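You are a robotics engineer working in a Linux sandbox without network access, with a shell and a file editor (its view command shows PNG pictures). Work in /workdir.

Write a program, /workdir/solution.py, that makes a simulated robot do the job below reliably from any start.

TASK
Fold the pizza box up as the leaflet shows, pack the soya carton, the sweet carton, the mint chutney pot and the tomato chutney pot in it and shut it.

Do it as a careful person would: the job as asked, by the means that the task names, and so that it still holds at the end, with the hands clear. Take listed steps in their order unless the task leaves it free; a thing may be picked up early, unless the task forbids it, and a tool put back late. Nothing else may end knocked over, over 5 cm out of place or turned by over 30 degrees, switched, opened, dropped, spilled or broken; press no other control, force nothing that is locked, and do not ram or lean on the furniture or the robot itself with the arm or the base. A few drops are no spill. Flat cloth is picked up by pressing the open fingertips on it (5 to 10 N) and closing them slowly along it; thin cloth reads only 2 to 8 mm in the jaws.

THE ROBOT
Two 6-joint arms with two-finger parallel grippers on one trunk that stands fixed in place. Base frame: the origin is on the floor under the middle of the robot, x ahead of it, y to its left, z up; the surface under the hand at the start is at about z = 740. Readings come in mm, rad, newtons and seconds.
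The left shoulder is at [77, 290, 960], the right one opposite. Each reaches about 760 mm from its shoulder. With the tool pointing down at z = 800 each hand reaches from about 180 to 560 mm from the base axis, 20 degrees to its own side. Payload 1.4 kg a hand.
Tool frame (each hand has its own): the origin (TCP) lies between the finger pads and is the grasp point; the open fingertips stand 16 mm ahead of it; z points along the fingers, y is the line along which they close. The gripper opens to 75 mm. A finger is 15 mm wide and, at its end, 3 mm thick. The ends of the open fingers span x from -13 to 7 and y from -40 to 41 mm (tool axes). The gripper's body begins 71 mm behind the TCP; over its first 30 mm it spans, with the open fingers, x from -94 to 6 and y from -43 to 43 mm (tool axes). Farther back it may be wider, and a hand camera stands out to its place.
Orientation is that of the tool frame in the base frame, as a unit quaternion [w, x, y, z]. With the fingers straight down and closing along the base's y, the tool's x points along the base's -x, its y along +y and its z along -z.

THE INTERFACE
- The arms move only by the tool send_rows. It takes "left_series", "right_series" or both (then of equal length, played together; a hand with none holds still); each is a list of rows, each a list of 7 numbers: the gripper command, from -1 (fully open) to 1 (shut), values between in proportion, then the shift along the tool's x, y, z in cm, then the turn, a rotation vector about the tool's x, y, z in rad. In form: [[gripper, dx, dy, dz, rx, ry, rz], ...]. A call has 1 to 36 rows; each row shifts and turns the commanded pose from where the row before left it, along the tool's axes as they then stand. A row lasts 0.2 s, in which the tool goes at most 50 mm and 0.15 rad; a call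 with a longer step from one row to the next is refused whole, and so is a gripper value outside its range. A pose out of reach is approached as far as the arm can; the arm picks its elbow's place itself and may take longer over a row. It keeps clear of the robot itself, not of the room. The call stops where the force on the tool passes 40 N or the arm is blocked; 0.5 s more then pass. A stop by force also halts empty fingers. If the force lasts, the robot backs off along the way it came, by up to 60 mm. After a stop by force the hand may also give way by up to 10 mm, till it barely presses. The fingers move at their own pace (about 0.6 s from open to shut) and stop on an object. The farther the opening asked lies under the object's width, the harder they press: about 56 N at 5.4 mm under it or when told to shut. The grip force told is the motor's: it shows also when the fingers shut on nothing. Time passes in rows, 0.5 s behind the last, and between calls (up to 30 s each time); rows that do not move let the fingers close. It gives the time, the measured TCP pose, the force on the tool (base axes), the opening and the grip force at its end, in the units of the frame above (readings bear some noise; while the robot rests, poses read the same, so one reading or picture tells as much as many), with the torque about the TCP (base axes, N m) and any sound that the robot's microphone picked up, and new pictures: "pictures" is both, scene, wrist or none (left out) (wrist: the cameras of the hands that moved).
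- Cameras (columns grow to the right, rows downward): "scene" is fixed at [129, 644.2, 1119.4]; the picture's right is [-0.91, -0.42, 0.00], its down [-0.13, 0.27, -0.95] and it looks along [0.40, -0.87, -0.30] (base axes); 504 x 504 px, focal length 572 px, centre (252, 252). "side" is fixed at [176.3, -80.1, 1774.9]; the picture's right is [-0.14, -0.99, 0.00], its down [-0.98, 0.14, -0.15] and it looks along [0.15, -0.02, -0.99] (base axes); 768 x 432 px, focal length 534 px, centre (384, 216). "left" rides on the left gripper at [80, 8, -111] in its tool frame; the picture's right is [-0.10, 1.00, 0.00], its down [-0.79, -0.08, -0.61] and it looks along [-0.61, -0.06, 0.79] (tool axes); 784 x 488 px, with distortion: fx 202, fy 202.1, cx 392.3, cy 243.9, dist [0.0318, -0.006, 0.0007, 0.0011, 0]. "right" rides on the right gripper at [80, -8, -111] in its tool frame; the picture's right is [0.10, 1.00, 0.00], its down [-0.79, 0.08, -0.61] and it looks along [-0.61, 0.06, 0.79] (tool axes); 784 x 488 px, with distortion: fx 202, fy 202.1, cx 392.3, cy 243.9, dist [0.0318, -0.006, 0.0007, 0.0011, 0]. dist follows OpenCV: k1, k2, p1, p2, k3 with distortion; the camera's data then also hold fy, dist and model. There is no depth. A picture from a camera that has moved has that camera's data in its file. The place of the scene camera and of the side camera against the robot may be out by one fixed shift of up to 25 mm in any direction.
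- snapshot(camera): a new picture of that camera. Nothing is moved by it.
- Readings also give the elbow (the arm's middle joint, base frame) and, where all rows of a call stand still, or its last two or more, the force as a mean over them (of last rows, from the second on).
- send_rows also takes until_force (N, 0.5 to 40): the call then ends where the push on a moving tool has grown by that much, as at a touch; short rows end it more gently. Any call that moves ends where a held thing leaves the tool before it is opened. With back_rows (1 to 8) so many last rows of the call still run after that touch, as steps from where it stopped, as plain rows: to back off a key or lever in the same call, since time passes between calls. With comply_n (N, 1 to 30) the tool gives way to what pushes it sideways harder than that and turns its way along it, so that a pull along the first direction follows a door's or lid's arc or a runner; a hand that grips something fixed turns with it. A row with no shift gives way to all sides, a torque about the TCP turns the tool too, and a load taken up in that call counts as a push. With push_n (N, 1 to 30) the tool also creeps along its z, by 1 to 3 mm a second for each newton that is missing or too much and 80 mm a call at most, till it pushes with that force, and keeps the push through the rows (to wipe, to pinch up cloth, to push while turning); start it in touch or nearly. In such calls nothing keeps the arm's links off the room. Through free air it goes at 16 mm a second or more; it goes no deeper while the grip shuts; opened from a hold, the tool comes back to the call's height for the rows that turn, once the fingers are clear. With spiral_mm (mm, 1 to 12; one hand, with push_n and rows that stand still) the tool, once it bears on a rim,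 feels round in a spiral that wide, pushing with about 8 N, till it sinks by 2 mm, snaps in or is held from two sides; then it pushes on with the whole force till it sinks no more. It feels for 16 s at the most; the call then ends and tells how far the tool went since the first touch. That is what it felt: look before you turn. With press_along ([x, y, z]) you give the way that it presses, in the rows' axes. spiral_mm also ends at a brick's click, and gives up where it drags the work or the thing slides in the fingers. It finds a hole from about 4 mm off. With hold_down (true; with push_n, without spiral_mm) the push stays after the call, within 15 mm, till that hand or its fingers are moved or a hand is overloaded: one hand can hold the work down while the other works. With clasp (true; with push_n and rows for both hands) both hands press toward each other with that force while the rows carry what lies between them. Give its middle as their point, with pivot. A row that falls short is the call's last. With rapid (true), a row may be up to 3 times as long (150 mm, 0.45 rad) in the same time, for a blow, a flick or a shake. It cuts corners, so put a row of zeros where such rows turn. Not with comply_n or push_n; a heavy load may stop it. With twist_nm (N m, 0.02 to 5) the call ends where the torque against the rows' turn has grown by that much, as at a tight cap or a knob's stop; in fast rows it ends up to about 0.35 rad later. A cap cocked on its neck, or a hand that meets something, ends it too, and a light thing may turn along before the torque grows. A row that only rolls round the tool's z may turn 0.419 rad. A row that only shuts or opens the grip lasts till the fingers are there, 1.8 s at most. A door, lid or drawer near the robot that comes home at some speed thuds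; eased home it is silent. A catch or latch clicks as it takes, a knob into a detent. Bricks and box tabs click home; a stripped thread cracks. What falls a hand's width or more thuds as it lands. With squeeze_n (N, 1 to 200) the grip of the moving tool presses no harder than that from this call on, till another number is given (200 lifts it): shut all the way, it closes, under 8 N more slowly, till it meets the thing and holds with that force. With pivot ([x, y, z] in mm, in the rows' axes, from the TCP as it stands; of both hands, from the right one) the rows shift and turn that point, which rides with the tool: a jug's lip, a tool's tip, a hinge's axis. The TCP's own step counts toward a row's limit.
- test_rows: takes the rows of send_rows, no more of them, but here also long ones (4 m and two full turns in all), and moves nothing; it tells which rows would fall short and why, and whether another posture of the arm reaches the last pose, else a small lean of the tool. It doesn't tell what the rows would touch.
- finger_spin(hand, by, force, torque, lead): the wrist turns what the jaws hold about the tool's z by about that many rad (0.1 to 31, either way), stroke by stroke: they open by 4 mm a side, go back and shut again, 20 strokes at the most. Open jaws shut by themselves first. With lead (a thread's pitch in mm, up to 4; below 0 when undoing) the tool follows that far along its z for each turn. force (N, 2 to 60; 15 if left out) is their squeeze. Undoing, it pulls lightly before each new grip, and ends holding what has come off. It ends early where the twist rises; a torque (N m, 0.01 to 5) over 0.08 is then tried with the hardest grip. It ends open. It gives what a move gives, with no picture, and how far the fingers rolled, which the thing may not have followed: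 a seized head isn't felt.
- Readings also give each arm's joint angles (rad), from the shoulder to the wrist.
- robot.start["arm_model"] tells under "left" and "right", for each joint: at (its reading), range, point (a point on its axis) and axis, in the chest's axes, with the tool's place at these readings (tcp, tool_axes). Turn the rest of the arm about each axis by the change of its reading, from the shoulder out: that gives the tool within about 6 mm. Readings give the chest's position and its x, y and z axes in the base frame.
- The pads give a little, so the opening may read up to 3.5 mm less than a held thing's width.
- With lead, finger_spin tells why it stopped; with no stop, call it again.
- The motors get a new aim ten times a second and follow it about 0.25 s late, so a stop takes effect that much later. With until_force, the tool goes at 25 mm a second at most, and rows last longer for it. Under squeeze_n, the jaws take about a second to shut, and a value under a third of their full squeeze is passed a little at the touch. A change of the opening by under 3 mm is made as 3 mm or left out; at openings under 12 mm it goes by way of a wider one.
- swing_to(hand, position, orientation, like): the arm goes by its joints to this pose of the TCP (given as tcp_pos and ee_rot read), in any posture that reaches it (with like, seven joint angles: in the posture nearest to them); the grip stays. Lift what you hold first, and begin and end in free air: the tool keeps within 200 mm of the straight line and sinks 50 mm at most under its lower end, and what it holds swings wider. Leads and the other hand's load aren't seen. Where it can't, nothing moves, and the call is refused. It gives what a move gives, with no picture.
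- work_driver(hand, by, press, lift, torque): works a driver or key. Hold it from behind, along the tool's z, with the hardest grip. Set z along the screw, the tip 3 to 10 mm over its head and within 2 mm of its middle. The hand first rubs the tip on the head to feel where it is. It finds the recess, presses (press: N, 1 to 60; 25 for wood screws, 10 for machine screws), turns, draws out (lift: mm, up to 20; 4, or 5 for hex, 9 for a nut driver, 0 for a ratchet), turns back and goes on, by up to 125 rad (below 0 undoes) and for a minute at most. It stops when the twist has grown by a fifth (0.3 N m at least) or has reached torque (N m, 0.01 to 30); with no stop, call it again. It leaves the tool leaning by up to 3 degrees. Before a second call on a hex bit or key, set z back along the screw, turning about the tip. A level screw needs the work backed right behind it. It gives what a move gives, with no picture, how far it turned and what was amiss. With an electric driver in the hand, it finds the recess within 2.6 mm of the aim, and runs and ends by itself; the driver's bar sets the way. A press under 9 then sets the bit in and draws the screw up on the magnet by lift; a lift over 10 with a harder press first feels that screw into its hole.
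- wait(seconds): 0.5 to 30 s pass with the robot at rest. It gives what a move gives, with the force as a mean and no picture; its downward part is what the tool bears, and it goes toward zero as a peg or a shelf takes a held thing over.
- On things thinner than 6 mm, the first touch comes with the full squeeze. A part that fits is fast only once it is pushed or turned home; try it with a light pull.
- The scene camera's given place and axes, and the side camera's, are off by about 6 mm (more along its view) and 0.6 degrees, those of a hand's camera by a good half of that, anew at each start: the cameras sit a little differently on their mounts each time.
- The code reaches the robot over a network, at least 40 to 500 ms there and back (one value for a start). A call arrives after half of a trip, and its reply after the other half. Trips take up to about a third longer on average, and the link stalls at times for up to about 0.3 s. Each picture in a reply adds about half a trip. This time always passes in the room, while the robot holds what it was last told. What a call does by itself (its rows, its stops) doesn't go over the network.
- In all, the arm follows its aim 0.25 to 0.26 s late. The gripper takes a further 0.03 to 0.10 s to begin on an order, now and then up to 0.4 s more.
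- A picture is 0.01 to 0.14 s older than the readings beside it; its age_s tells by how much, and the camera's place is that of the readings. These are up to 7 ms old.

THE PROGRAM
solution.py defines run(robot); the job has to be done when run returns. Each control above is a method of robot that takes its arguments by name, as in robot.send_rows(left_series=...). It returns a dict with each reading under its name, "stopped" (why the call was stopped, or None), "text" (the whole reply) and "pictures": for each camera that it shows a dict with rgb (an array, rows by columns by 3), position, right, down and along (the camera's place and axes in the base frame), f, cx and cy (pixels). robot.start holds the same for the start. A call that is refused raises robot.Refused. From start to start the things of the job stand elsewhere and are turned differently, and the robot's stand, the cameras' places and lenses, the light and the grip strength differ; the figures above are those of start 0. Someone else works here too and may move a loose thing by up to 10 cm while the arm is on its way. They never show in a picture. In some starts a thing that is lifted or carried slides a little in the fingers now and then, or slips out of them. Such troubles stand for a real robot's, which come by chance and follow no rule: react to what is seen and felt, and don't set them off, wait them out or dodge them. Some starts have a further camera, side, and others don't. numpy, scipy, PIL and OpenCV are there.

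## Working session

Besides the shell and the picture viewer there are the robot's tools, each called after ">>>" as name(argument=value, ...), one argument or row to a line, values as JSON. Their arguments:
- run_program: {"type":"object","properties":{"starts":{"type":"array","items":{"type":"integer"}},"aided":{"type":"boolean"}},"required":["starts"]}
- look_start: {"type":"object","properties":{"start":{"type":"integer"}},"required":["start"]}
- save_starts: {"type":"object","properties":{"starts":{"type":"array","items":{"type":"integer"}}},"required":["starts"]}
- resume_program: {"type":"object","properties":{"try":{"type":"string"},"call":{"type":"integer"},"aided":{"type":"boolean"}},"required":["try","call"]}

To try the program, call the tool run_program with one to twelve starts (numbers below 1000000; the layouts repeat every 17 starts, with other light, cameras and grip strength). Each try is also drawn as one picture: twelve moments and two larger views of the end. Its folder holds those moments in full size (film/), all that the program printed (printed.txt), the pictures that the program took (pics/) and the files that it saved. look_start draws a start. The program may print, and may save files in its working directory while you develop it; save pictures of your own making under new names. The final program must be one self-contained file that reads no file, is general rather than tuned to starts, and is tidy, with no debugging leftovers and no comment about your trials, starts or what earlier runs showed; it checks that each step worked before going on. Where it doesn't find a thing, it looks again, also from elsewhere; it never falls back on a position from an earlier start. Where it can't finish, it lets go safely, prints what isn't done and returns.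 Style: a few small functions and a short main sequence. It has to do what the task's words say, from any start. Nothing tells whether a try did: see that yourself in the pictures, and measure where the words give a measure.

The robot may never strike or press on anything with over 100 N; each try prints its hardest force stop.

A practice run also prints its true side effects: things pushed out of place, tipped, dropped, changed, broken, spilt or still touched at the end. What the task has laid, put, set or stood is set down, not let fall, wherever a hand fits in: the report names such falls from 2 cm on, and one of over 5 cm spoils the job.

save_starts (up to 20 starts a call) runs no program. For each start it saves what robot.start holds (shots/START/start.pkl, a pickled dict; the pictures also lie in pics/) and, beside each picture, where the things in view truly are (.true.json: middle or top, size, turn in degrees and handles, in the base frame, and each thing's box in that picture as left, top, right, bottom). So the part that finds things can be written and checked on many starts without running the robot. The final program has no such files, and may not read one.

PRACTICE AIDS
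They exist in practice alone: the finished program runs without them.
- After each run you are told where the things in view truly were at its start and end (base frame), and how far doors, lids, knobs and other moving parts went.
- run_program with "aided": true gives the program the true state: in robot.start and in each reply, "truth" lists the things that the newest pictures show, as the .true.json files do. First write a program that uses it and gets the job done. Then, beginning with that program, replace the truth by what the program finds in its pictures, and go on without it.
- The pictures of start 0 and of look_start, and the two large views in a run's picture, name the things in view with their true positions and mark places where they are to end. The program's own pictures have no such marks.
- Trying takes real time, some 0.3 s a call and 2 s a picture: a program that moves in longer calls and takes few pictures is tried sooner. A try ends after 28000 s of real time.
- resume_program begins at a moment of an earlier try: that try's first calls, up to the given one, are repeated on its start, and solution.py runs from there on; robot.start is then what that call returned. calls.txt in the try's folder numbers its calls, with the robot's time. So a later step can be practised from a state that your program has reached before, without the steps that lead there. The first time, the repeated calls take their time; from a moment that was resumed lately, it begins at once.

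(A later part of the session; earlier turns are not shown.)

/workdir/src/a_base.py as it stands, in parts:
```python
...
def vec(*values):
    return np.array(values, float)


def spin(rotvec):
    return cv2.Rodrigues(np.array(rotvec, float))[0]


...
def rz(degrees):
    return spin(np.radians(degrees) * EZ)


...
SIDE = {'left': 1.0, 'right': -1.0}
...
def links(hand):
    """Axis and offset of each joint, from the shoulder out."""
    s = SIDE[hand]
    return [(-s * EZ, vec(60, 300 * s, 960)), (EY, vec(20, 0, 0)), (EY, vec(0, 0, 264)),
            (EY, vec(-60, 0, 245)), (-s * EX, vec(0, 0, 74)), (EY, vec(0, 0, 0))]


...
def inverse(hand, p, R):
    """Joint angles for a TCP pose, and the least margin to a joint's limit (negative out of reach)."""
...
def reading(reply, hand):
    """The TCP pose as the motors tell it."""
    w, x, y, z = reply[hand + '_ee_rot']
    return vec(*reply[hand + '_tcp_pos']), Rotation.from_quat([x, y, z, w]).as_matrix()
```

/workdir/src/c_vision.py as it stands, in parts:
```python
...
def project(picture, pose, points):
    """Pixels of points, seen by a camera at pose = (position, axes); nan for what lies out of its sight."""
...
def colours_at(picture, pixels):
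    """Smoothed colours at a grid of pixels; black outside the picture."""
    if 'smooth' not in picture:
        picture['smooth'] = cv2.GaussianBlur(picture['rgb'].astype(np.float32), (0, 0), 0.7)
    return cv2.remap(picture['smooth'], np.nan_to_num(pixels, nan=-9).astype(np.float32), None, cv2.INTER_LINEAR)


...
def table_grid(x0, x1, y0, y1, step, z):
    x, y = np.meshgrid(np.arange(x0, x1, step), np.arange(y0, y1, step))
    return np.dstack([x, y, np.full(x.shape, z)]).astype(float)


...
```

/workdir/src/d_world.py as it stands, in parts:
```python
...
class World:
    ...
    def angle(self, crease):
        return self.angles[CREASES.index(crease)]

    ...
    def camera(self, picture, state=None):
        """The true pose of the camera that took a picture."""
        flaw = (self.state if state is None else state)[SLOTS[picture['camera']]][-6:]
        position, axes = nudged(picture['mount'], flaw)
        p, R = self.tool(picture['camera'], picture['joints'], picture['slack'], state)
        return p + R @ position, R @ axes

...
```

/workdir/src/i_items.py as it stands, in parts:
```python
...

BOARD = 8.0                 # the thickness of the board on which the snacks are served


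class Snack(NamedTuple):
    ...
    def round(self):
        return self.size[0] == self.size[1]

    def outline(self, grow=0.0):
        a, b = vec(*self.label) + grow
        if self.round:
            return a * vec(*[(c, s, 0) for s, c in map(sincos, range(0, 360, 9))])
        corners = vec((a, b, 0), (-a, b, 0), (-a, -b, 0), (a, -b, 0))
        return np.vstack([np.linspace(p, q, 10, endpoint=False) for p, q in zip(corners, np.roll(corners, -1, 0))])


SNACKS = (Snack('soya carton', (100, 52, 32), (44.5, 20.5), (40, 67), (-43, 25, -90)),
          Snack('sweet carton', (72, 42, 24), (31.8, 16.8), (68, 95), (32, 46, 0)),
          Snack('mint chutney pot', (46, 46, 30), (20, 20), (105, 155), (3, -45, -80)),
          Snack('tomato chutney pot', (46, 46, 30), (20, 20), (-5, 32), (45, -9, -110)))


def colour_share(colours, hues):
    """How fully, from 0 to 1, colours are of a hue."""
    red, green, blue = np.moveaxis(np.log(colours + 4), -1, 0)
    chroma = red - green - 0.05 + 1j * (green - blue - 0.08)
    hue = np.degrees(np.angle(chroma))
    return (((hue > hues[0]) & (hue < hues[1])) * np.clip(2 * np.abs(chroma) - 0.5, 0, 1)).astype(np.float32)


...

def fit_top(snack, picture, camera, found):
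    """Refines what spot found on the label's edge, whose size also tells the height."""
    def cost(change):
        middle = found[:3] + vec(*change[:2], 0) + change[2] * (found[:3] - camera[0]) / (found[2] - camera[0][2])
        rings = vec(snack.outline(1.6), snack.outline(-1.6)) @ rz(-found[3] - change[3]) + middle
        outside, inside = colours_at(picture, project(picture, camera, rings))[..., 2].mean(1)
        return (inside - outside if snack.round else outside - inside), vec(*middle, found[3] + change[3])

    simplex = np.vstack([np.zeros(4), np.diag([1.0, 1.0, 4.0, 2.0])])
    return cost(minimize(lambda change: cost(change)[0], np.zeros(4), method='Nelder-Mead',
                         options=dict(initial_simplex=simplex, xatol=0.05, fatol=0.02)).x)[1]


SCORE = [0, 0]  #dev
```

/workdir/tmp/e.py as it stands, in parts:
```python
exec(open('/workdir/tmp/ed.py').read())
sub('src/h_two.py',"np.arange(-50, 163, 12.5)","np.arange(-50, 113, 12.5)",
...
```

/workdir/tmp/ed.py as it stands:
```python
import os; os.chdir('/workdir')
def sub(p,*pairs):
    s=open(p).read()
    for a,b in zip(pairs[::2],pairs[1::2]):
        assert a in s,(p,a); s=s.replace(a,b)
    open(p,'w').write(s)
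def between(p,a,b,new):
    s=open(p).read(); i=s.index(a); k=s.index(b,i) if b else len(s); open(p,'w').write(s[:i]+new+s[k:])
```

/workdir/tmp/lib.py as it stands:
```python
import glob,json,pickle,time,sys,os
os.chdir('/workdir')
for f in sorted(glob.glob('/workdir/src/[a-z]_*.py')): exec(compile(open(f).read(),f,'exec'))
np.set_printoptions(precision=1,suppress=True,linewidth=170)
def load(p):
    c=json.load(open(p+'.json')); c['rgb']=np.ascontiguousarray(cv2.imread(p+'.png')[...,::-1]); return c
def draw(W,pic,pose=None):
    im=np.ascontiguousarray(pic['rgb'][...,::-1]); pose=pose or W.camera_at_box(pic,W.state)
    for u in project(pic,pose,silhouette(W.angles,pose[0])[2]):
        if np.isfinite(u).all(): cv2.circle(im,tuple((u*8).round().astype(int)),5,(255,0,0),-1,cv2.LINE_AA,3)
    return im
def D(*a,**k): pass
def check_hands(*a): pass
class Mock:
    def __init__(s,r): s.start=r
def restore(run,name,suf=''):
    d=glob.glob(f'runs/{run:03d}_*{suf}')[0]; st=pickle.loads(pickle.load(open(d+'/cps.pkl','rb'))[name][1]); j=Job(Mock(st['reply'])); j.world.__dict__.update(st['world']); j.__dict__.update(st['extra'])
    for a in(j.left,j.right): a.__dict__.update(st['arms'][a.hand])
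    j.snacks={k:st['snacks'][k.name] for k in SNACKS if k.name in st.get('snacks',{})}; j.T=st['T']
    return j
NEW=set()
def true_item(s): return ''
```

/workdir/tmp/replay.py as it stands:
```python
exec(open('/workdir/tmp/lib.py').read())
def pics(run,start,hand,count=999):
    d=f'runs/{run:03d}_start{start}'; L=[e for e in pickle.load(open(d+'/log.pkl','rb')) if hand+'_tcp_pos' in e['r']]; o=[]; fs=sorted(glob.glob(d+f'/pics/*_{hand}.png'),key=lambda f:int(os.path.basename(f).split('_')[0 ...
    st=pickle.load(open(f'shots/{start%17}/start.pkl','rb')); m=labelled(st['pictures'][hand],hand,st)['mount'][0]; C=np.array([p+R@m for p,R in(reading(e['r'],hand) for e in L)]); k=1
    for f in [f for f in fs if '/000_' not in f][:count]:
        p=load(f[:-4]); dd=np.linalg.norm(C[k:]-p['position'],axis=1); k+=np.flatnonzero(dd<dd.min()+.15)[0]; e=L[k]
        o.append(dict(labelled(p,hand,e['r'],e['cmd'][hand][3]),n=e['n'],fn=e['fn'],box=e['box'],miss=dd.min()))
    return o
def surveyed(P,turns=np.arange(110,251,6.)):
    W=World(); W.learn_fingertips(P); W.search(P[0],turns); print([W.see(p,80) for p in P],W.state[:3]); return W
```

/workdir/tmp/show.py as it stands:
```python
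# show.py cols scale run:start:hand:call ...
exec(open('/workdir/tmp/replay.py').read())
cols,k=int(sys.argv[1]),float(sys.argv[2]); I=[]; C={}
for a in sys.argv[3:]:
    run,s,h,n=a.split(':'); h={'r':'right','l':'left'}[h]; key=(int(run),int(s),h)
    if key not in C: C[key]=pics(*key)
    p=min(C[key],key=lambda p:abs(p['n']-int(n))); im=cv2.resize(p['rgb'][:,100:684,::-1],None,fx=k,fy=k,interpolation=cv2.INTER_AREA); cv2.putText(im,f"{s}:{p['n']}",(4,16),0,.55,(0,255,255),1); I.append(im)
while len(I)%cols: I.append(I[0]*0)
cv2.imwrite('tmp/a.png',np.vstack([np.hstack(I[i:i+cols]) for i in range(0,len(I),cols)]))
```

```bash
cd /workdir && for s in 3 2; do S=start$s X='measure|grasp|peak|edge' W=90 ./sm 83 6; done; for s in 7 10 5; do S=start$s X='grasp' W=90 ./sm 83 6 | cut -c1-1250; done
```

```text
083_start3
507 ==6 t945| ## 525 right hand out of reach, approached as far as the arm can : row 24 (row 24: the ar| ## 525 the right forearm leant on something, up to 8 N :| ## 526 the right forearm leant on something, up to 7 N :|526 MISHAP the right hand fell short w+=84 @356,-96,184| ## 527 the left forearm leant on something, up to 6 N :| ## 528 the left forearm leant on something, up to 5 N :| ## 529 left hand out of reach, approached as far as the arm can : row 1 (row 1: the arm w|On its way home, the left hand fell short.|537 L back:26 lid:-1 back=25 w+=83 lid=-1 @357,-77,183|538 ==7 t1006|549 over [87, 89] [365 -79 182] slid [-0 -1 2] 51|561 down [-1 0 0]|564 L|575 over [276, 277] [364 -77 182] slid [0 -0 3] 41|583 down [-0 0 -1]|586 L|595 over [137, 137] [365 -79 182] slid [-0 0 1] 43|604 down [-1 0 0]|607 L|614 over [145, 145] [365 -79 182] slid [3 20 -1] 43|617 down [-0 1 -0]|620 L @355,-77,183|620 ==8 t1149|628 lid [-2 -18 114] front=90 fe-=91 w+=87 lid=61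 w-=87|629 horn [17 -78 45] front=89 fe-=90 flap=96|630 lid [-3 -34 75] lid=81 flap=104|631 horn out flap=96|632 pressed [-2 -38 51] lid=92 flap=89|636 L back:87 lid:85 flap:91 wing+:90 wing-:90 be+=90 back=90|637 ==9 t1192|637 end t=1192|

083_start2
502 ==6 t989| ## 519 right hand out of reach, approached as far as the arm can : row 23 (row 23: the ar|520 MISHAP the right hand fell short w+=83 lid=1| ## 521 left hand out of reach, approached as far as the arm can : row 6 (row 6: the arm w| ## 522 left hand out of reach, approached as far as the arm can : row 4 (row 4: the arm w|On its way home, the left hand fell short.|530 L back:27 lid:-4 back=24 w+=82 lid=-2 @360,-72,185|531 ==7 t1052|542 over [105, 105] [364 -78 183] slid [0 -3 1] 51|553 down [0 -0 -0]|556 L|571 L|584 over [347, 91] [363 -75 183] slid [0 -0 0] 41|594 down [1 -0 0]|597 L|606 over [146, 146] [363 -76 183] slid [0 -2 -2] 43|612 down [-0 0 0]|615 L|622 over [155, 154] [363 -77 183] slid [10 20 3] 43|633 down [1 -1 4]|636 L @355,-71,185|636 ==8 t1246|646 lid [2 -18 109] fe+=91 w+=87 top=83 lid=63 w-=87 inner=96|647 horn [17 -76 43] fe+=90 flap=98|648 lid [1 -32 70] lid=84 flap=104|649 horn out lid=82 flap=95|650 pressed [1 -38 52] s+=89 lid=90 flap=90|654 L back:88 lid:85 flap:89 wing+:90 wing-:90 be+=90 back=90|655 ==9 t1292|655 end t=1292|

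083_start7
454 ==6 t1071|465 L @365,-93,184| ## 477 right hand out of reach, approached as far as the arm can : row 22 (row 22: the ar| ## 477 the right forearm leant on something, up to 7 N :| ## 478 the right forearm leant on something, up to 5 N :|478 MISHAP the right hand fell short w+=89 lid=-2| ## 479 left hand out of reach, approached as far as the arm can : row 5 (row 5: the arm w| ## 479 the left forearm leant on something, up to 7 N :| ## 480 left hand out of reach, approached as far as the arm can : row 4 (row 4: the arm w| ## 480 the left forearm leant on something, up to 5 N :|On its way home, the robot refused a move: it found no way there; nothing moved.| ## 481 right hand out of reach, approached as far as the arm can : row 1 (row 1: the arm |487 L back:17 lid:5 back=24 lid=-2 @353,-59,181|488 ==7 t1160|489 measure soya [495 89 775 89] 0.60 T(486,102,780,91 t0)|499 measure soya [393 -99 827 90] 0.46 T(389,-94,830,91 t2)|499 over [68, 63] [350 -112 179] slid [-0 5 2] 51|510 down [6 -10 31] back=28 be-=84 box(354,-66,37,181,24)|510 MISHAP the soya carton does not go into the box|514 L back=26 lid=-1 be-=82 box(355,-58,4,181,2)|516 measure soya None 0.23 T(398,-123,832,94 t38)|518 measure soya [425 -233 780 99] 0.43 T(398,-123,8

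083_start10
481 ==6 t1006| ## 489 right hand out of reach, approached as far as the arm can : row 24 (row 24: the ar| ## 489 the right forearm leant on something, up to 14 N :| ## 490 the right forearm leant on something, up to 14 N :|490 MISHAP the right hand fell short w+=90 lid=-3 @366,-86,185| ## 491 the left forearm leant on something, up to 8 N :|497 L back:26 lid:0 back=26 w+=88 lid=-1 @368,-78,184|498 ==7 t1058|499 measure soya [421 77 776 85] 0.58 T(416,95,780,88 t0)|507 measure soya [406 -118 839 91] 0.43 T(410,-97,843,94 t1)|507 over [101, 0] [365 -91 181] slid [-0 -1 -0] 51|516 down [-1 -0 0]|519 L|519 measure soya [409 -113 770 90] 0.85 T(411,-94,775,94 t0)|520 measure sweet [500 69 768 85] 0.80 T(495,92,772,88 t0)|530 measure sweet [333 -140 828 0] 0.72 T(335,-128,829,3 t0)|530 over [227, 210] [365 -89 180] slid [1 -1 -0] 41|536 down [-0 -0 -0]|539 L|539 measure sweet [330 -138 764 0] 0.84 T(335,-123,767,4 t0)|540 measure mint None 0.21 T(263,101,778,88 t0)|542 measure mint None 0.21 T(263,101,778,88 t0)|544 measure mint None 0.21 T(263,101,778,88 t0)|546 measure mint None 0.20 T(263,101,778,88 t0)|548 measure mint None 0.21 T(263,101,778,88 t0)|549 MISHAP the mint chutney pot was not found|553 L|555 measure soya [407 -112 772 9

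083_start5
509 ==6 t1017|518 L @381,-96,183| ## 529 right hand out of reach, approached as far as the arm can : row 22 (row 22: the ar|530 MISHAP the right hand fell short top=85 inner=94 lid=1 @378,-94,181| ## 531 left hand out of reach, approached as far as the arm can : row 3 (row 3: the arm w| ## 532 left hand out of reach, approached as far as the arm can : row 2 (row 2: the arm w|On its way home, the robot refused a move: it found no way there; nothing moved.| ## 533 right hand out of reach, approached as far as the arm can : row 1 (row 1: the arm |On its way home, the left hand fell short.|540 L back:22 lid:-1 back=20 @349,-30,185|541 ==7 t1095|542 measure soya [393 198 777 61] 0.56 T(404,201,780,62 t0)|547 measure soya [370 -47 837 95] 0.47 T(384,-46,840,96 t0)|547 over [80, 81] [328 -37 184] slid [-0 5 0] 51|554 down [-0 -0 1]|557 L|557 measure soya [375 -67 773 94] 0.65 T(388,-60,775,95 t0)|558 measure sweet [462 160 768 61] 0.80 T(474,165,772,62 t0)|563 measure sweet [305 -84 829 5] 0.74 T(316,-79,831,6 t0)|563 over [249, 228] [335 -35 184] slid [-0 -0 0] 41|571 down [-0 -1 0]|574 L|574 measure sweet [304 -84 764 5] 0.66 T(318,-78,767,5 t0)|574 MISHAP the left hand cannot reach [727 523 833]|578 L|580 measure soya [374 -66 772 94]
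```

```bash
cd /workdir && grep -h "out of reach" runs/083_start3/printed.txt | cut -c60-260; grep -A7 "574 measure" runs/083_start5/printed.txt | cut -c1-100 | tail -4; S=start31 W=70 ./sm 83 0 1; head -12 runs/083_start31/printed.txt | grep -E "towel"; python3 tmp/show.py 3 0.68 83:7:l:499 83:10:l:540 83:3:l:614 83:2:l:622 83:7:l:487 83:2:l:636
```

```text
arm can : row 24 (row 24: the arm would meet the other arm; short by 5.0 mm and 0.017 rad)
rm can : row 1 (row 1: the arm would meet the other arm; short by 4.0 mm and 0.0 rad)
591 grasp 51.2 10.3 
593 measure soya  [375.3 -53.  821.4  95.4] 0.36 T(388,-41,829,96 t3) 
593 over [78, 77] [333.3 -35.6 184.7] slid [-1.1 -0.3 -8. ] 51.2 
604 down [-0.8 -0.7  0.9] 

083_start31
36 ==0 t120|37 towel [592 -373 760] 1901 [599.0, -383.0, 762]|48 towel grip 6 25|51 towel there 6 back=1 w-=-2 @417,-147,206|56 towel [643 -296 760] 2425 [670.0, -292.0, 758] w-=-1|63 towel grip 10 25|66 towel there 7 @420,-141,213|71 towel [667 -278 760] 2253 [694.0, -274.0, 759]|81 towel grip 9 25|84 towel there 8|89 ==1 t235 back=0|
11 towel [ 679.9 -257.8  760. ] 2337 [698.0, -264.0, 763.0] 
37 towel [ 592.  -373.4  760. ] 1901 [599.0, -383.0, 762.0] 
48 towel grip 6.3 25 
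51 towel there 6.1  back=1 w-=-2 box(417,-147,0,206,0)
```

View /workdir/tmp/a.png

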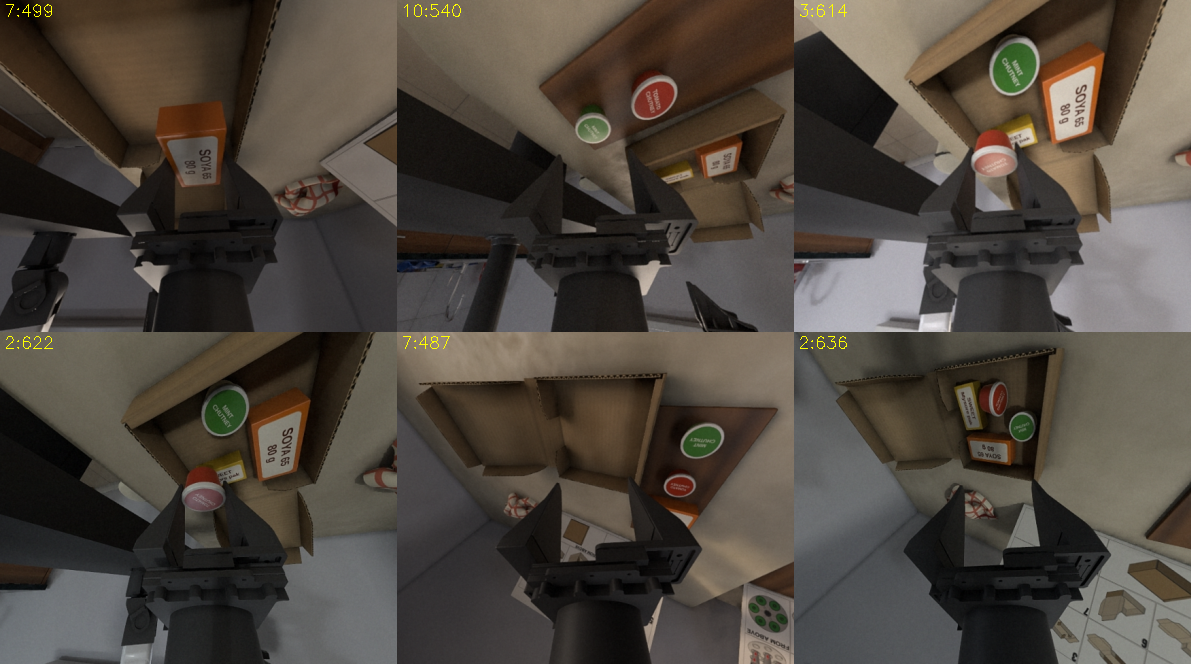

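```bash
cd /workdir && cat > tmp/c1.py <<'E'
exec(open('/workdir/tmp/lib.py').read())
for run,st,n in ((83,3,525),(83,2,519)):
    e=[e for e in pickle.load(open(f'runs/{run:03d}_start{st}/log.pkl','rb')) if e['n']==n][0]; o=vec(*e['box'][:2],740); A=rz(e['box'][2])
    for h in SIDE:
        p,R=reading(e['r'],h); q=inverse(h,p,R)[0]; P=np.zeros(3); Q=np.eye(3); pts=[]
        for i,(ax,off_) in enumerate(links(h)): P=P+Q@off_; pts.append(P); Q=Q@spin(q[i]*ax)
        print(h,*[((x-o)@A).round().astype(int) for x in pts[2:5]+[p]],(A.T@R[:,2]).round(2).tolist())
E
python3 tmp/c1.py; cat > tmp/set1.py <<'E'
exec(open('/workdir/tmp/replay.py').read())
S=[]
for run,st in [(83,s) for s in (3,2,7,10,5,13,1,31)]:
    L=pickle.load(open(f'runs/{run:03d}_start{st}/log.pkl','rb')); W=restore(run,'end',f'start{st}').world; T={}; TT={}
    for e in L: T={**T,**{t['name']:t for t in e['r'].get('truth') or []}}; TT[e['n']]=T
    last=[]
    for p in pics(run,st,'left',60):
        if not set(p['fn'])&{'search_snacks','approach','put','pack_snack'}: continue
        cam=W.camera(p); key=np.r_[cam[0],np.ravel([TT[p['n']][s.name]['centre'] for s in SNACKS])]
        if any(np.abs(key-k).max()<10 for k in last): continue
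        last.append(key); S.append(dict(st=st,n=p['n'],fn=p['fn'][-1],pic={k:p[k] for k in('rgb','f','fy','cx','cy','dist')},cam=cam,T=[TT[p['n']][s.name] for s in SNACKS]))
pickle.dump(S,open('tmp/set1.pkl','wb')); print(len(S))
E
python3 tmp/set1.py
```

```text
left [ 122 -274  403] [ -10 -142  234] [ -29 -123  165] [ -2 -50  12] [-0.1, 0.4, -0.91]
right [236  82 462] [ 83 -86 352] [108 -59 288] [ 87  85 195] [-0.11, 0.67, -0.74]
left [ 130 -265  400] [  -6 -130  236] [ -27 -111  168] [ -8 -42  11] [-0.15, 0.39, -0.91]
right [240 100 467] [ 86 -71 362] [107 -48 295] [ 81  84 188] [-0.12, 0.59, -0.8]
68
```

```bash
cd /workdir && cat > tmp/e1.py <<'E'
exec(open('/workdir/tmp/ed.py').read())
p='src/i_items.py'
between(p,'def colour_share','def fit_top','''def colour_share(colours, hues, pale=0.25):
    """How fully, from 0 to 1, colours are of a hue; what is paler than `pale` doesn't count."""
    red, green, blue = np.moveaxis(np.log(colours + 4), -1, 0)
    chroma = red - green - 0.05 + 1j * (green - blue - 0.08)
    hue = np.degrees(np.angle(chroma))
    return (((hue - hues[0]) % 360 < hues[1] - hues[0]) * np.clip((np.abs(chroma) / pale - 1) / 2, 0, 1)).astype(np.float32)


def band(snack, yaw, inner, outer):
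    """A pattern that takes the mean between two outlines of a snack's top; an inner of None takes all within the outer."""
    pattern = np.zeros((2 * PATTERN + 1,) * 2, np.float32)
    for value, grow in ((1, outer), (0, inner)):
        if grow is not None:
            cv2.fillPoly(pattern, [np.round(((snack.outline(grow) @ rz(-yaw))[:, :2] / GRAIN + PATTERN) * 16).astype(np.int32)], value, shift=4)
    return pattern / pattern.sum()


def likeness(snack, colours):
    """For each heading, how much each place of a view from above looks like a snack's top.

    A pot's lid may glare, so that it is told by its thin white rim and only faintly by its colour.
    """
    def mean(values, pattern):
        return cv2.matchTemplate(values, pattern, cv2.TM_CCORR)

    if snack.round:
        ridge = cv2.morphologyEx(np.log(colours.min(2) + 10), cv2.MORPH_TOPHAT, cv2.getStructuringElement(cv2.MORPH_ELLIPSE, (7, 7)))
        rim = mean(np.clip(ridge / 0.2, 0, 1), band(snack, 0, 0, 2.5) - band(snack, 0, -5, -2.5))
        return [(0, rim * np.clip(1.5 * mean(colour_share(colours, snack.hues, 0.08), band(snack, 0, None, -1)), 0, 1))]
    share = colour_share(colours, snack.hues)
    return [(yaw, mean(share, band(snack, yaw, -0.7, 3.3) - band(snack, yaw, None, -0.7))) for yaw in range(0, 180, 5)]


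def spot(snack, picture, camera, around, radius):
    """The middle of a snack's top and its heading, near a point that lies at the top's height; None if it isn't there."""
    grid, best = table_grid(-radius - 60, radius + 60, -radius - 60, radius + 60, GRAIN, 0) + around, (0,)
    for yaw, scores in likeness(snack, colours_at(picture, project(picture, camera, grid))):
        _, score, _, (column, row) = cv2.minMaxLoc(scores)
        best = max(best, (score, *grid[row + PATTERN, column + PATTERN], yaw))
    SCORE[0] = best[0]  #dev
    return vec(*best[1:]) if best[0] > (0.4 if snack.round else 0.25) else None


''')
sub(p,"are served\n","are served\nGRAIN, PATTERN = 1.5, 38    # mm per pixel of the views in which snacks are sought, and half a pattern's width in pixels\n",
"(105, 155), (3, -45, -80)","(100, 190), (7, -37, 0)","(-5, 32), (45, -9, -110)","(-60, 34), (46, -3, -118)","(-43, 25, -90)","(-43, 28, -90)")
E
python3 tmp/e1.py; cat > tmp/t1.py <<'E'
exec(open('/workdir/tmp/lib.py').read())
S=pickle.load(open('tmp/set1.pkl','rb'))
for k,s in enumerate(SNACKS):
    if str(k) not in sys.argv[1]: continue
    R=[]
    for e in S:
        t=e['T'][k]; c=vec(*t['centre'][:2],t['foot_top_z'][1]-3)
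        if t['tilt']>12: continue
        u=project(e['pic'],e['cam'],c); vis=np.isfinite(u).all() and 25<u[0]<760 and 20<u[1]<(235 if 170<u[0]<600 else 470)
        g=table_grid(-330,330,-330,330,GRAIN,0)+c; sc=np.max([m for _,m in likeness(s,colours_at(e['pic'],project(e['pic'],e['cam'],g)))],0); d=np.linalg.norm(g[PATTERN:-PATTERN,PATTERN:-PATTERN]-c,axis=2)
        i=np.unravel_index(np.where(d<27,sc,-1).argmax(),d.shape); d2=np.linalg.norm(g[PATTERN:-PATTERN,PATTERN:-PATTERN]-g[PATTERN:,PATTERN:][i],axis=2)
        R.append((sc[i] if vis else 9,sc[d2>9].max(),f"{e['st']}:{e['n']}{e['fn'][:2]}"))
    print(s.name,len(R),'true',*['%.2f %s'%(a,n) for a,b,n in sorted(R)[:7]],'med %.2f'%np.median([a for a,_,_ in R if a<9]),'\n  false',*['%.2f %s'%(b,n) for a,b,n in sorted(R,key=lambda r:-r[1])[:5]])
E
python3 tmp/t1.py 0123
```

```text
soya carton 65 true 0.25 3:575pu 0.30 10:666pu 0.37 3:595pu 0.40 2:606pu 0.50 5:593pu 0.50 5:635ap 0.51 10:555ap med 0.59 
  false 0.69 2:532ap 0.64 3:614pu 0.62 2:622pu 0.60 13:3se 0.57 10:3se
sweet carton 68 true 0.16 3:595pu 0.27 5:593pu 0.30 5:646pu 0.30 2:606pu 0.32 5:683ap 0.33 5:635ap 0.34 10:639pu med 0.58 
  false 0.66 2:557ap 0.63 5:608ap 0.62 10:499ap 0.61 2:573ap 0.61 3:565ap
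mint chutney pot 68 true 0.36 3:608ap 0.61 5:3se 0.71 7:517se 0.72 2:572ap 0.75 2:557ap 0.78 10:682se 0.78 3:565ap med 0.86 
  false 0.29 3:565ap 0.26 2:572ap 0.24 10:520ap 0.22 2:557ap 0.18 2:606pu
tomato chutney pot 68 true 0.35 5:661ap 0.36 5:670pu 0.47 5:608ap 0.50 5:563pu 0.53 7:516ap 0.54 5:618pu 0.61 10:587ap med 0.82 
  false 0.37 5:542ap 0.34 10:657ap 0.31 1:3se 0.28 10:530pu 0.27 5:3se
```

```bash
cd /workdir && cat > tmp/t2.py <<'E'
exec(open('/workdir/tmp/lib.py').read())
S=pickle.load(open('tmp/set1.pkl','rb')); I=[]
for a in sys.argv[1:]:
    k,st,n=map(int,a.split(':')); s=SNACKS[k]; e=[e for e in S if (e['st'],e['n'])==(st,n)][0]; t=e['T'][k]; c=vec(*t['centre'][:2],t['foot_top_z'][1]-3)
    g=table_grid(-330,330,-330,330,GRAIN,0)+c; col=colours_at(e['pic'],project(e['pic'],e['cam'],g)); sc=np.max([m for _,m in likeness(s,col)],0); im=np.ascontiguousarray(col[...,::-1]).astype(np.uint8); o=[]
    for _ in range(3):
        _,v,_,(x,y)=cv2.minMaxLoc(sc); cv2.circle(sc,(x,y),7,0,-1); o.append('%.2f@%s'%(v,(g[y+PATTERN,x+PATTERN]-c)[:2].round())); cv2.circle(im,(x+PATTERN,y+PATTERN),2,(255,0,0),-1)
    print(a,*o); I.append(im[130:310,130:310])
cv2.imwrite('tmp/a.png',np.hstack(I))
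E
python3 tmp/t2.py 0:2:532 0:13:3 1:2:557 3:5:661 3:5:670 3:5:542 2:3:608
```

```text
0:2:532 0.82@[12. -8.] 0.67@[10.  3.] 0.53@[ 14. -18.]
0:13:3 0.85@[ 0. -3.] 0.56@[ -2. -14.] 0.47@[3. 8.]
1:2:557 0.89@[ 12. -10.] 0.63@[10.  0.] 0.49@[ 14. -21.]
3:5:661 0.35@[-6.  3.] 0.20@[-21. -39.] 0.18@[-15. -28.]
3:5:670 0.36@[-6.  3.] 0.20@[-15. -28.] 0.20@[-20. -39.]
3:5:542 0.94@[-10.  -2.] 0.37@[ 27. -20.] 0.29@[ 21. -28.]
2:3:608 0.36@[ 9. -4.] 0.06@[-14. -15.] 0.06@[ 18. -10.]
```

View /workdir/tmp/a.png

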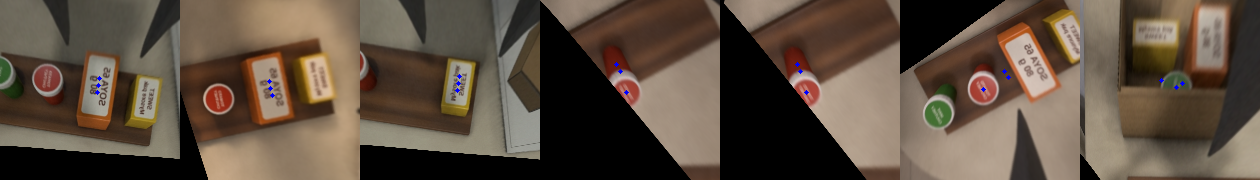

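```bash
cd /workdir && grep -E "^(253|317|353|373|387|401|429|448) look" runs/083_start1/printed.txt | cut -c1-50; ALL=1 ./lg 83 1 374 386 r side- | cut -c1-75 | sed -n '2,12p'; grep -hE "MISHAP|blind|stopped" runs/083_start{7,10,2,3,5,13,31}/printed.txt | sed -E 's/^ *(## stopped )?[0-9]+ //' | cut -c1-45 | sort | uniq -c | sort -rn | head -12; for s in 7 10 2 3 5 13 1 31; do echo $s $(grep -E "joined" runs/083_start$s/printed.txt | cut -c10-32) $(grep -B30 joined runs/083_start$s/printed.txt | grep -oE "box\([^)]*" | tail -1) $(grep -oE "(back|front) ear[+-]:[0-9]+" runs/083_start$s/printed.txt | head -4 | cut -d: -f2) / $(grep -E " edge " runs/083_start$s/printed.txt | awk '{print $3}'); done
```

```text
253 look 244/244 [ 391.3 -180.9  183.9]  box(397,-
317 look 253/254 [ 382.6 -178.8  183.8]  box(390,-
353 look 193/193 [ 404.3 -176.1  183. ] front:49 t
373 look 240/240 [ 415.1 -169.4  184.2]  side-=77 
387 look 205/205 [ 416.7 -169.3  184.1]  side-=76
401 look 211/210 [ 420.6 -168.8  183.8]  side-=71 
429 look 208/208 [ 426.  -167.7  183.4]  side-=67 
448 look 240/240 [ 407.9 -172.6  184.2]  side-=80 
375 settle -106,22,100 L 4,2 w57 g0 F 0,0,-1 B 421,-168,185,0 77
376 settle -107,23,99 L 4,2 w57 g0 F -1,-1,-2 B 421,-168,185,0 77
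377 settle -106,23,98 L 4,2 w57 g0 F -4,-1,0 B 421,-168,185,0 77
378 settle -106,23,98 L 4,2 w57 g0 F 1,-1,0 B 421,-168,185,0 77
379 come_d -110,19,51 L 4,2 w57 g0 F 0,1,-2 B 421,-168,185,0 77
380 settle -108,13,50 L 4,2 w57 g0 F -2,-1,-1 B 421,-168,185,0 77
381 settle -110,18,49 L 4,2 w57 g0 F -1,0,0 B 421,-168,185,0 77
382 settle -110,22,49 L 4,2 w57 g0 F -1,0,-1 B 421,-168,185,0 77
383 settle -111,23,49 L 4,2 w57 g0 F 0,-1,-2 B 421,-168,185,0 77
384 work_j -108,24,48 L 4,2 w0 g0 F -2,0,-1 B 423,-167,185,0 73
385 withdr -121,21,58 L 6,3 w45 g0 F -2,0,2 B 422,-167,185,0 76
      5 MISHAP the tabs do not click home 
      4 MISHAP the mint chutney pot was not found 
      4 MISHAP the left hand cannot reach [727. 523. 
      3 MISHAP the left hand cannot reach [ 424. -225
      3 MISHAP the front wall does not roll over 
      2 MISHAP the front wall does not rise 
      1 row 1 (left hand): the force on the tool pass
      1 MISHAP the tabs do not click home  fe+=86 sid
      1 MISHAP the soya carton does not go into the b
      1 MISHAP the right hand fell short  w+=90 lid=-
      1 MISHAP the right hand fell short  w+=89 lid=-
      1 MISHAP the right hand fell short  w+=84 box(3
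7 [ 394.2 -226.4 181.9] box(394,-219,1,183,0 87 91 86 102 / 27 1 27 27 27 27
10 [ 401.3 -225.4 180.4] box(411,-210,1,183,0 81 87 84 96 / 27 18 27 27 27 27
2 [ 400.2 -198.9 180.5] box(401,-192,1,182,0 83 89 82 95 / 27 27 27 27 27
3 [ 393.9 -190.4 184.6] box(387,-188,1,185,0 82 89 82 99 / 27 27 27 18 27 27 27
5 [ 398.7 -196.7 182.3] box(414,-193,1,183,0 81 93 82 90 / 27 1 18 27 27 18 18 27 27
13 [ 383.4 -183.9 186.8] box(392,-180,0,188,0 82 86 85 92 / 27 27
1 [ 385. -186.2 189.4] box(389,-184,1,190,0 81 85 83 95 / 27 27
31 [ 391.7 -166.7 185.3] box(407,-160,1,186,0 91 81 87 83 / 1 1 27 27
```

```bash
cd /workdir && python3 - <<'E'
import pickle,glob
import numpy as np
seen=0
for d in sorted(glob.glob('/workdir/runs/0[78]*'))[::-1]:
    try: L=pickle.load(open(d+'/log.pkl','rb'))
    except Exception: continue
    for a,e,b in zip(L,L[1:],L[2:]):
        s=e['r'].get('stopped')
        if s and e['cmd'] and 'left_force' in a['r'] and 'left_force' in b['r']:
            o='right' if 'left hand' in s else 'left'
            if np.linalg.norm(e['cmd'][o][1])>8 and a['r'][o+'_force'][2]>8 and seen<6: seen+=1; print(d[14:],e['n'],s[18:150] if seen<2 else s[18:50],[round(x['r'][o+'_force'][2]) for x in (a,e,b)])
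E
grep -E -B4 -A1 "front wall does not rise" runs/083_start*/printed.txt | cut -d/ -f2,3 | sed 's/printed.txt//' | cut -c10-120;  S=start5 X='peak' W=60 ./sm 83 5 6;  S=start5 X='peak' W=60 ./sm 83 1 2
```

```text
083_start1 343 left hand): the held thing left the tool; the commanded pose is now the measured one [20, 4, 1]
083_start1 496 left hand): the held thing left  [21, 4, 1]
082_start25 402 right hand): the held thing left [21, 2, 1]
082_start25 456 right hand): the held thing left [21, 1, 2]
10/-226 look 240
10/-244 under [  62.7 -204.9   -0.1] [87.9 51.4 22.7]  side+=82 back=2 box(390,-207,12,187,4)
10/-246 down [  61.  -197.2   -0.1] [87.  52.8 10.4]  side+=87 back=0 box(389,-207,0,187,0)
10/-260 look 185
10/:260 MISHAP the front wall does not rise 
10/-264 look 248

31/-310 look 228
31/-321 under [  61.2 -204.    -0.6] [86.9 52.4 22.9]  side+=82 back=1 box(398,-170,13,187,3)
31/-323 down [  60.3 -200.5   -0.5] [84.5 50.6  9.8]  side+=87 back=0 box(399,-168,0,186,0)
31/-337 look 164
31/:337 MISHAP the front wall does not rise 
31/-341 look 229

083_start5
357 ==5 t733|375 edge 27 56 9 w-=47 near14|392 L wing-:92 w-=89|407 edge 18 34 0|419 edge 18 36 0|424 L wing+:-1|442 edge 27 51 9 s+=90 w+=42 near10|461 L wing+:87 w+=84|477 edge 27 59 9 flap=46|492 L flap:86 flap=85|508 L flap:91 flap=90|509 ==6 t1017|

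083_start5
49 ==1 t139|50 L|65 edge 27 54 7 s-=38|85 L s-:80 fe-=-1 s-=81 be-=-1 @412,-193,183|100 edge 1 44 0|110 edge 18 42 0|115 L s+:0|132 edge 27 42 0 s+=6|148 L s+:55|175 L s+:85 fe+=-7 s+=83 be+=-7|176 ==2 t365|
```

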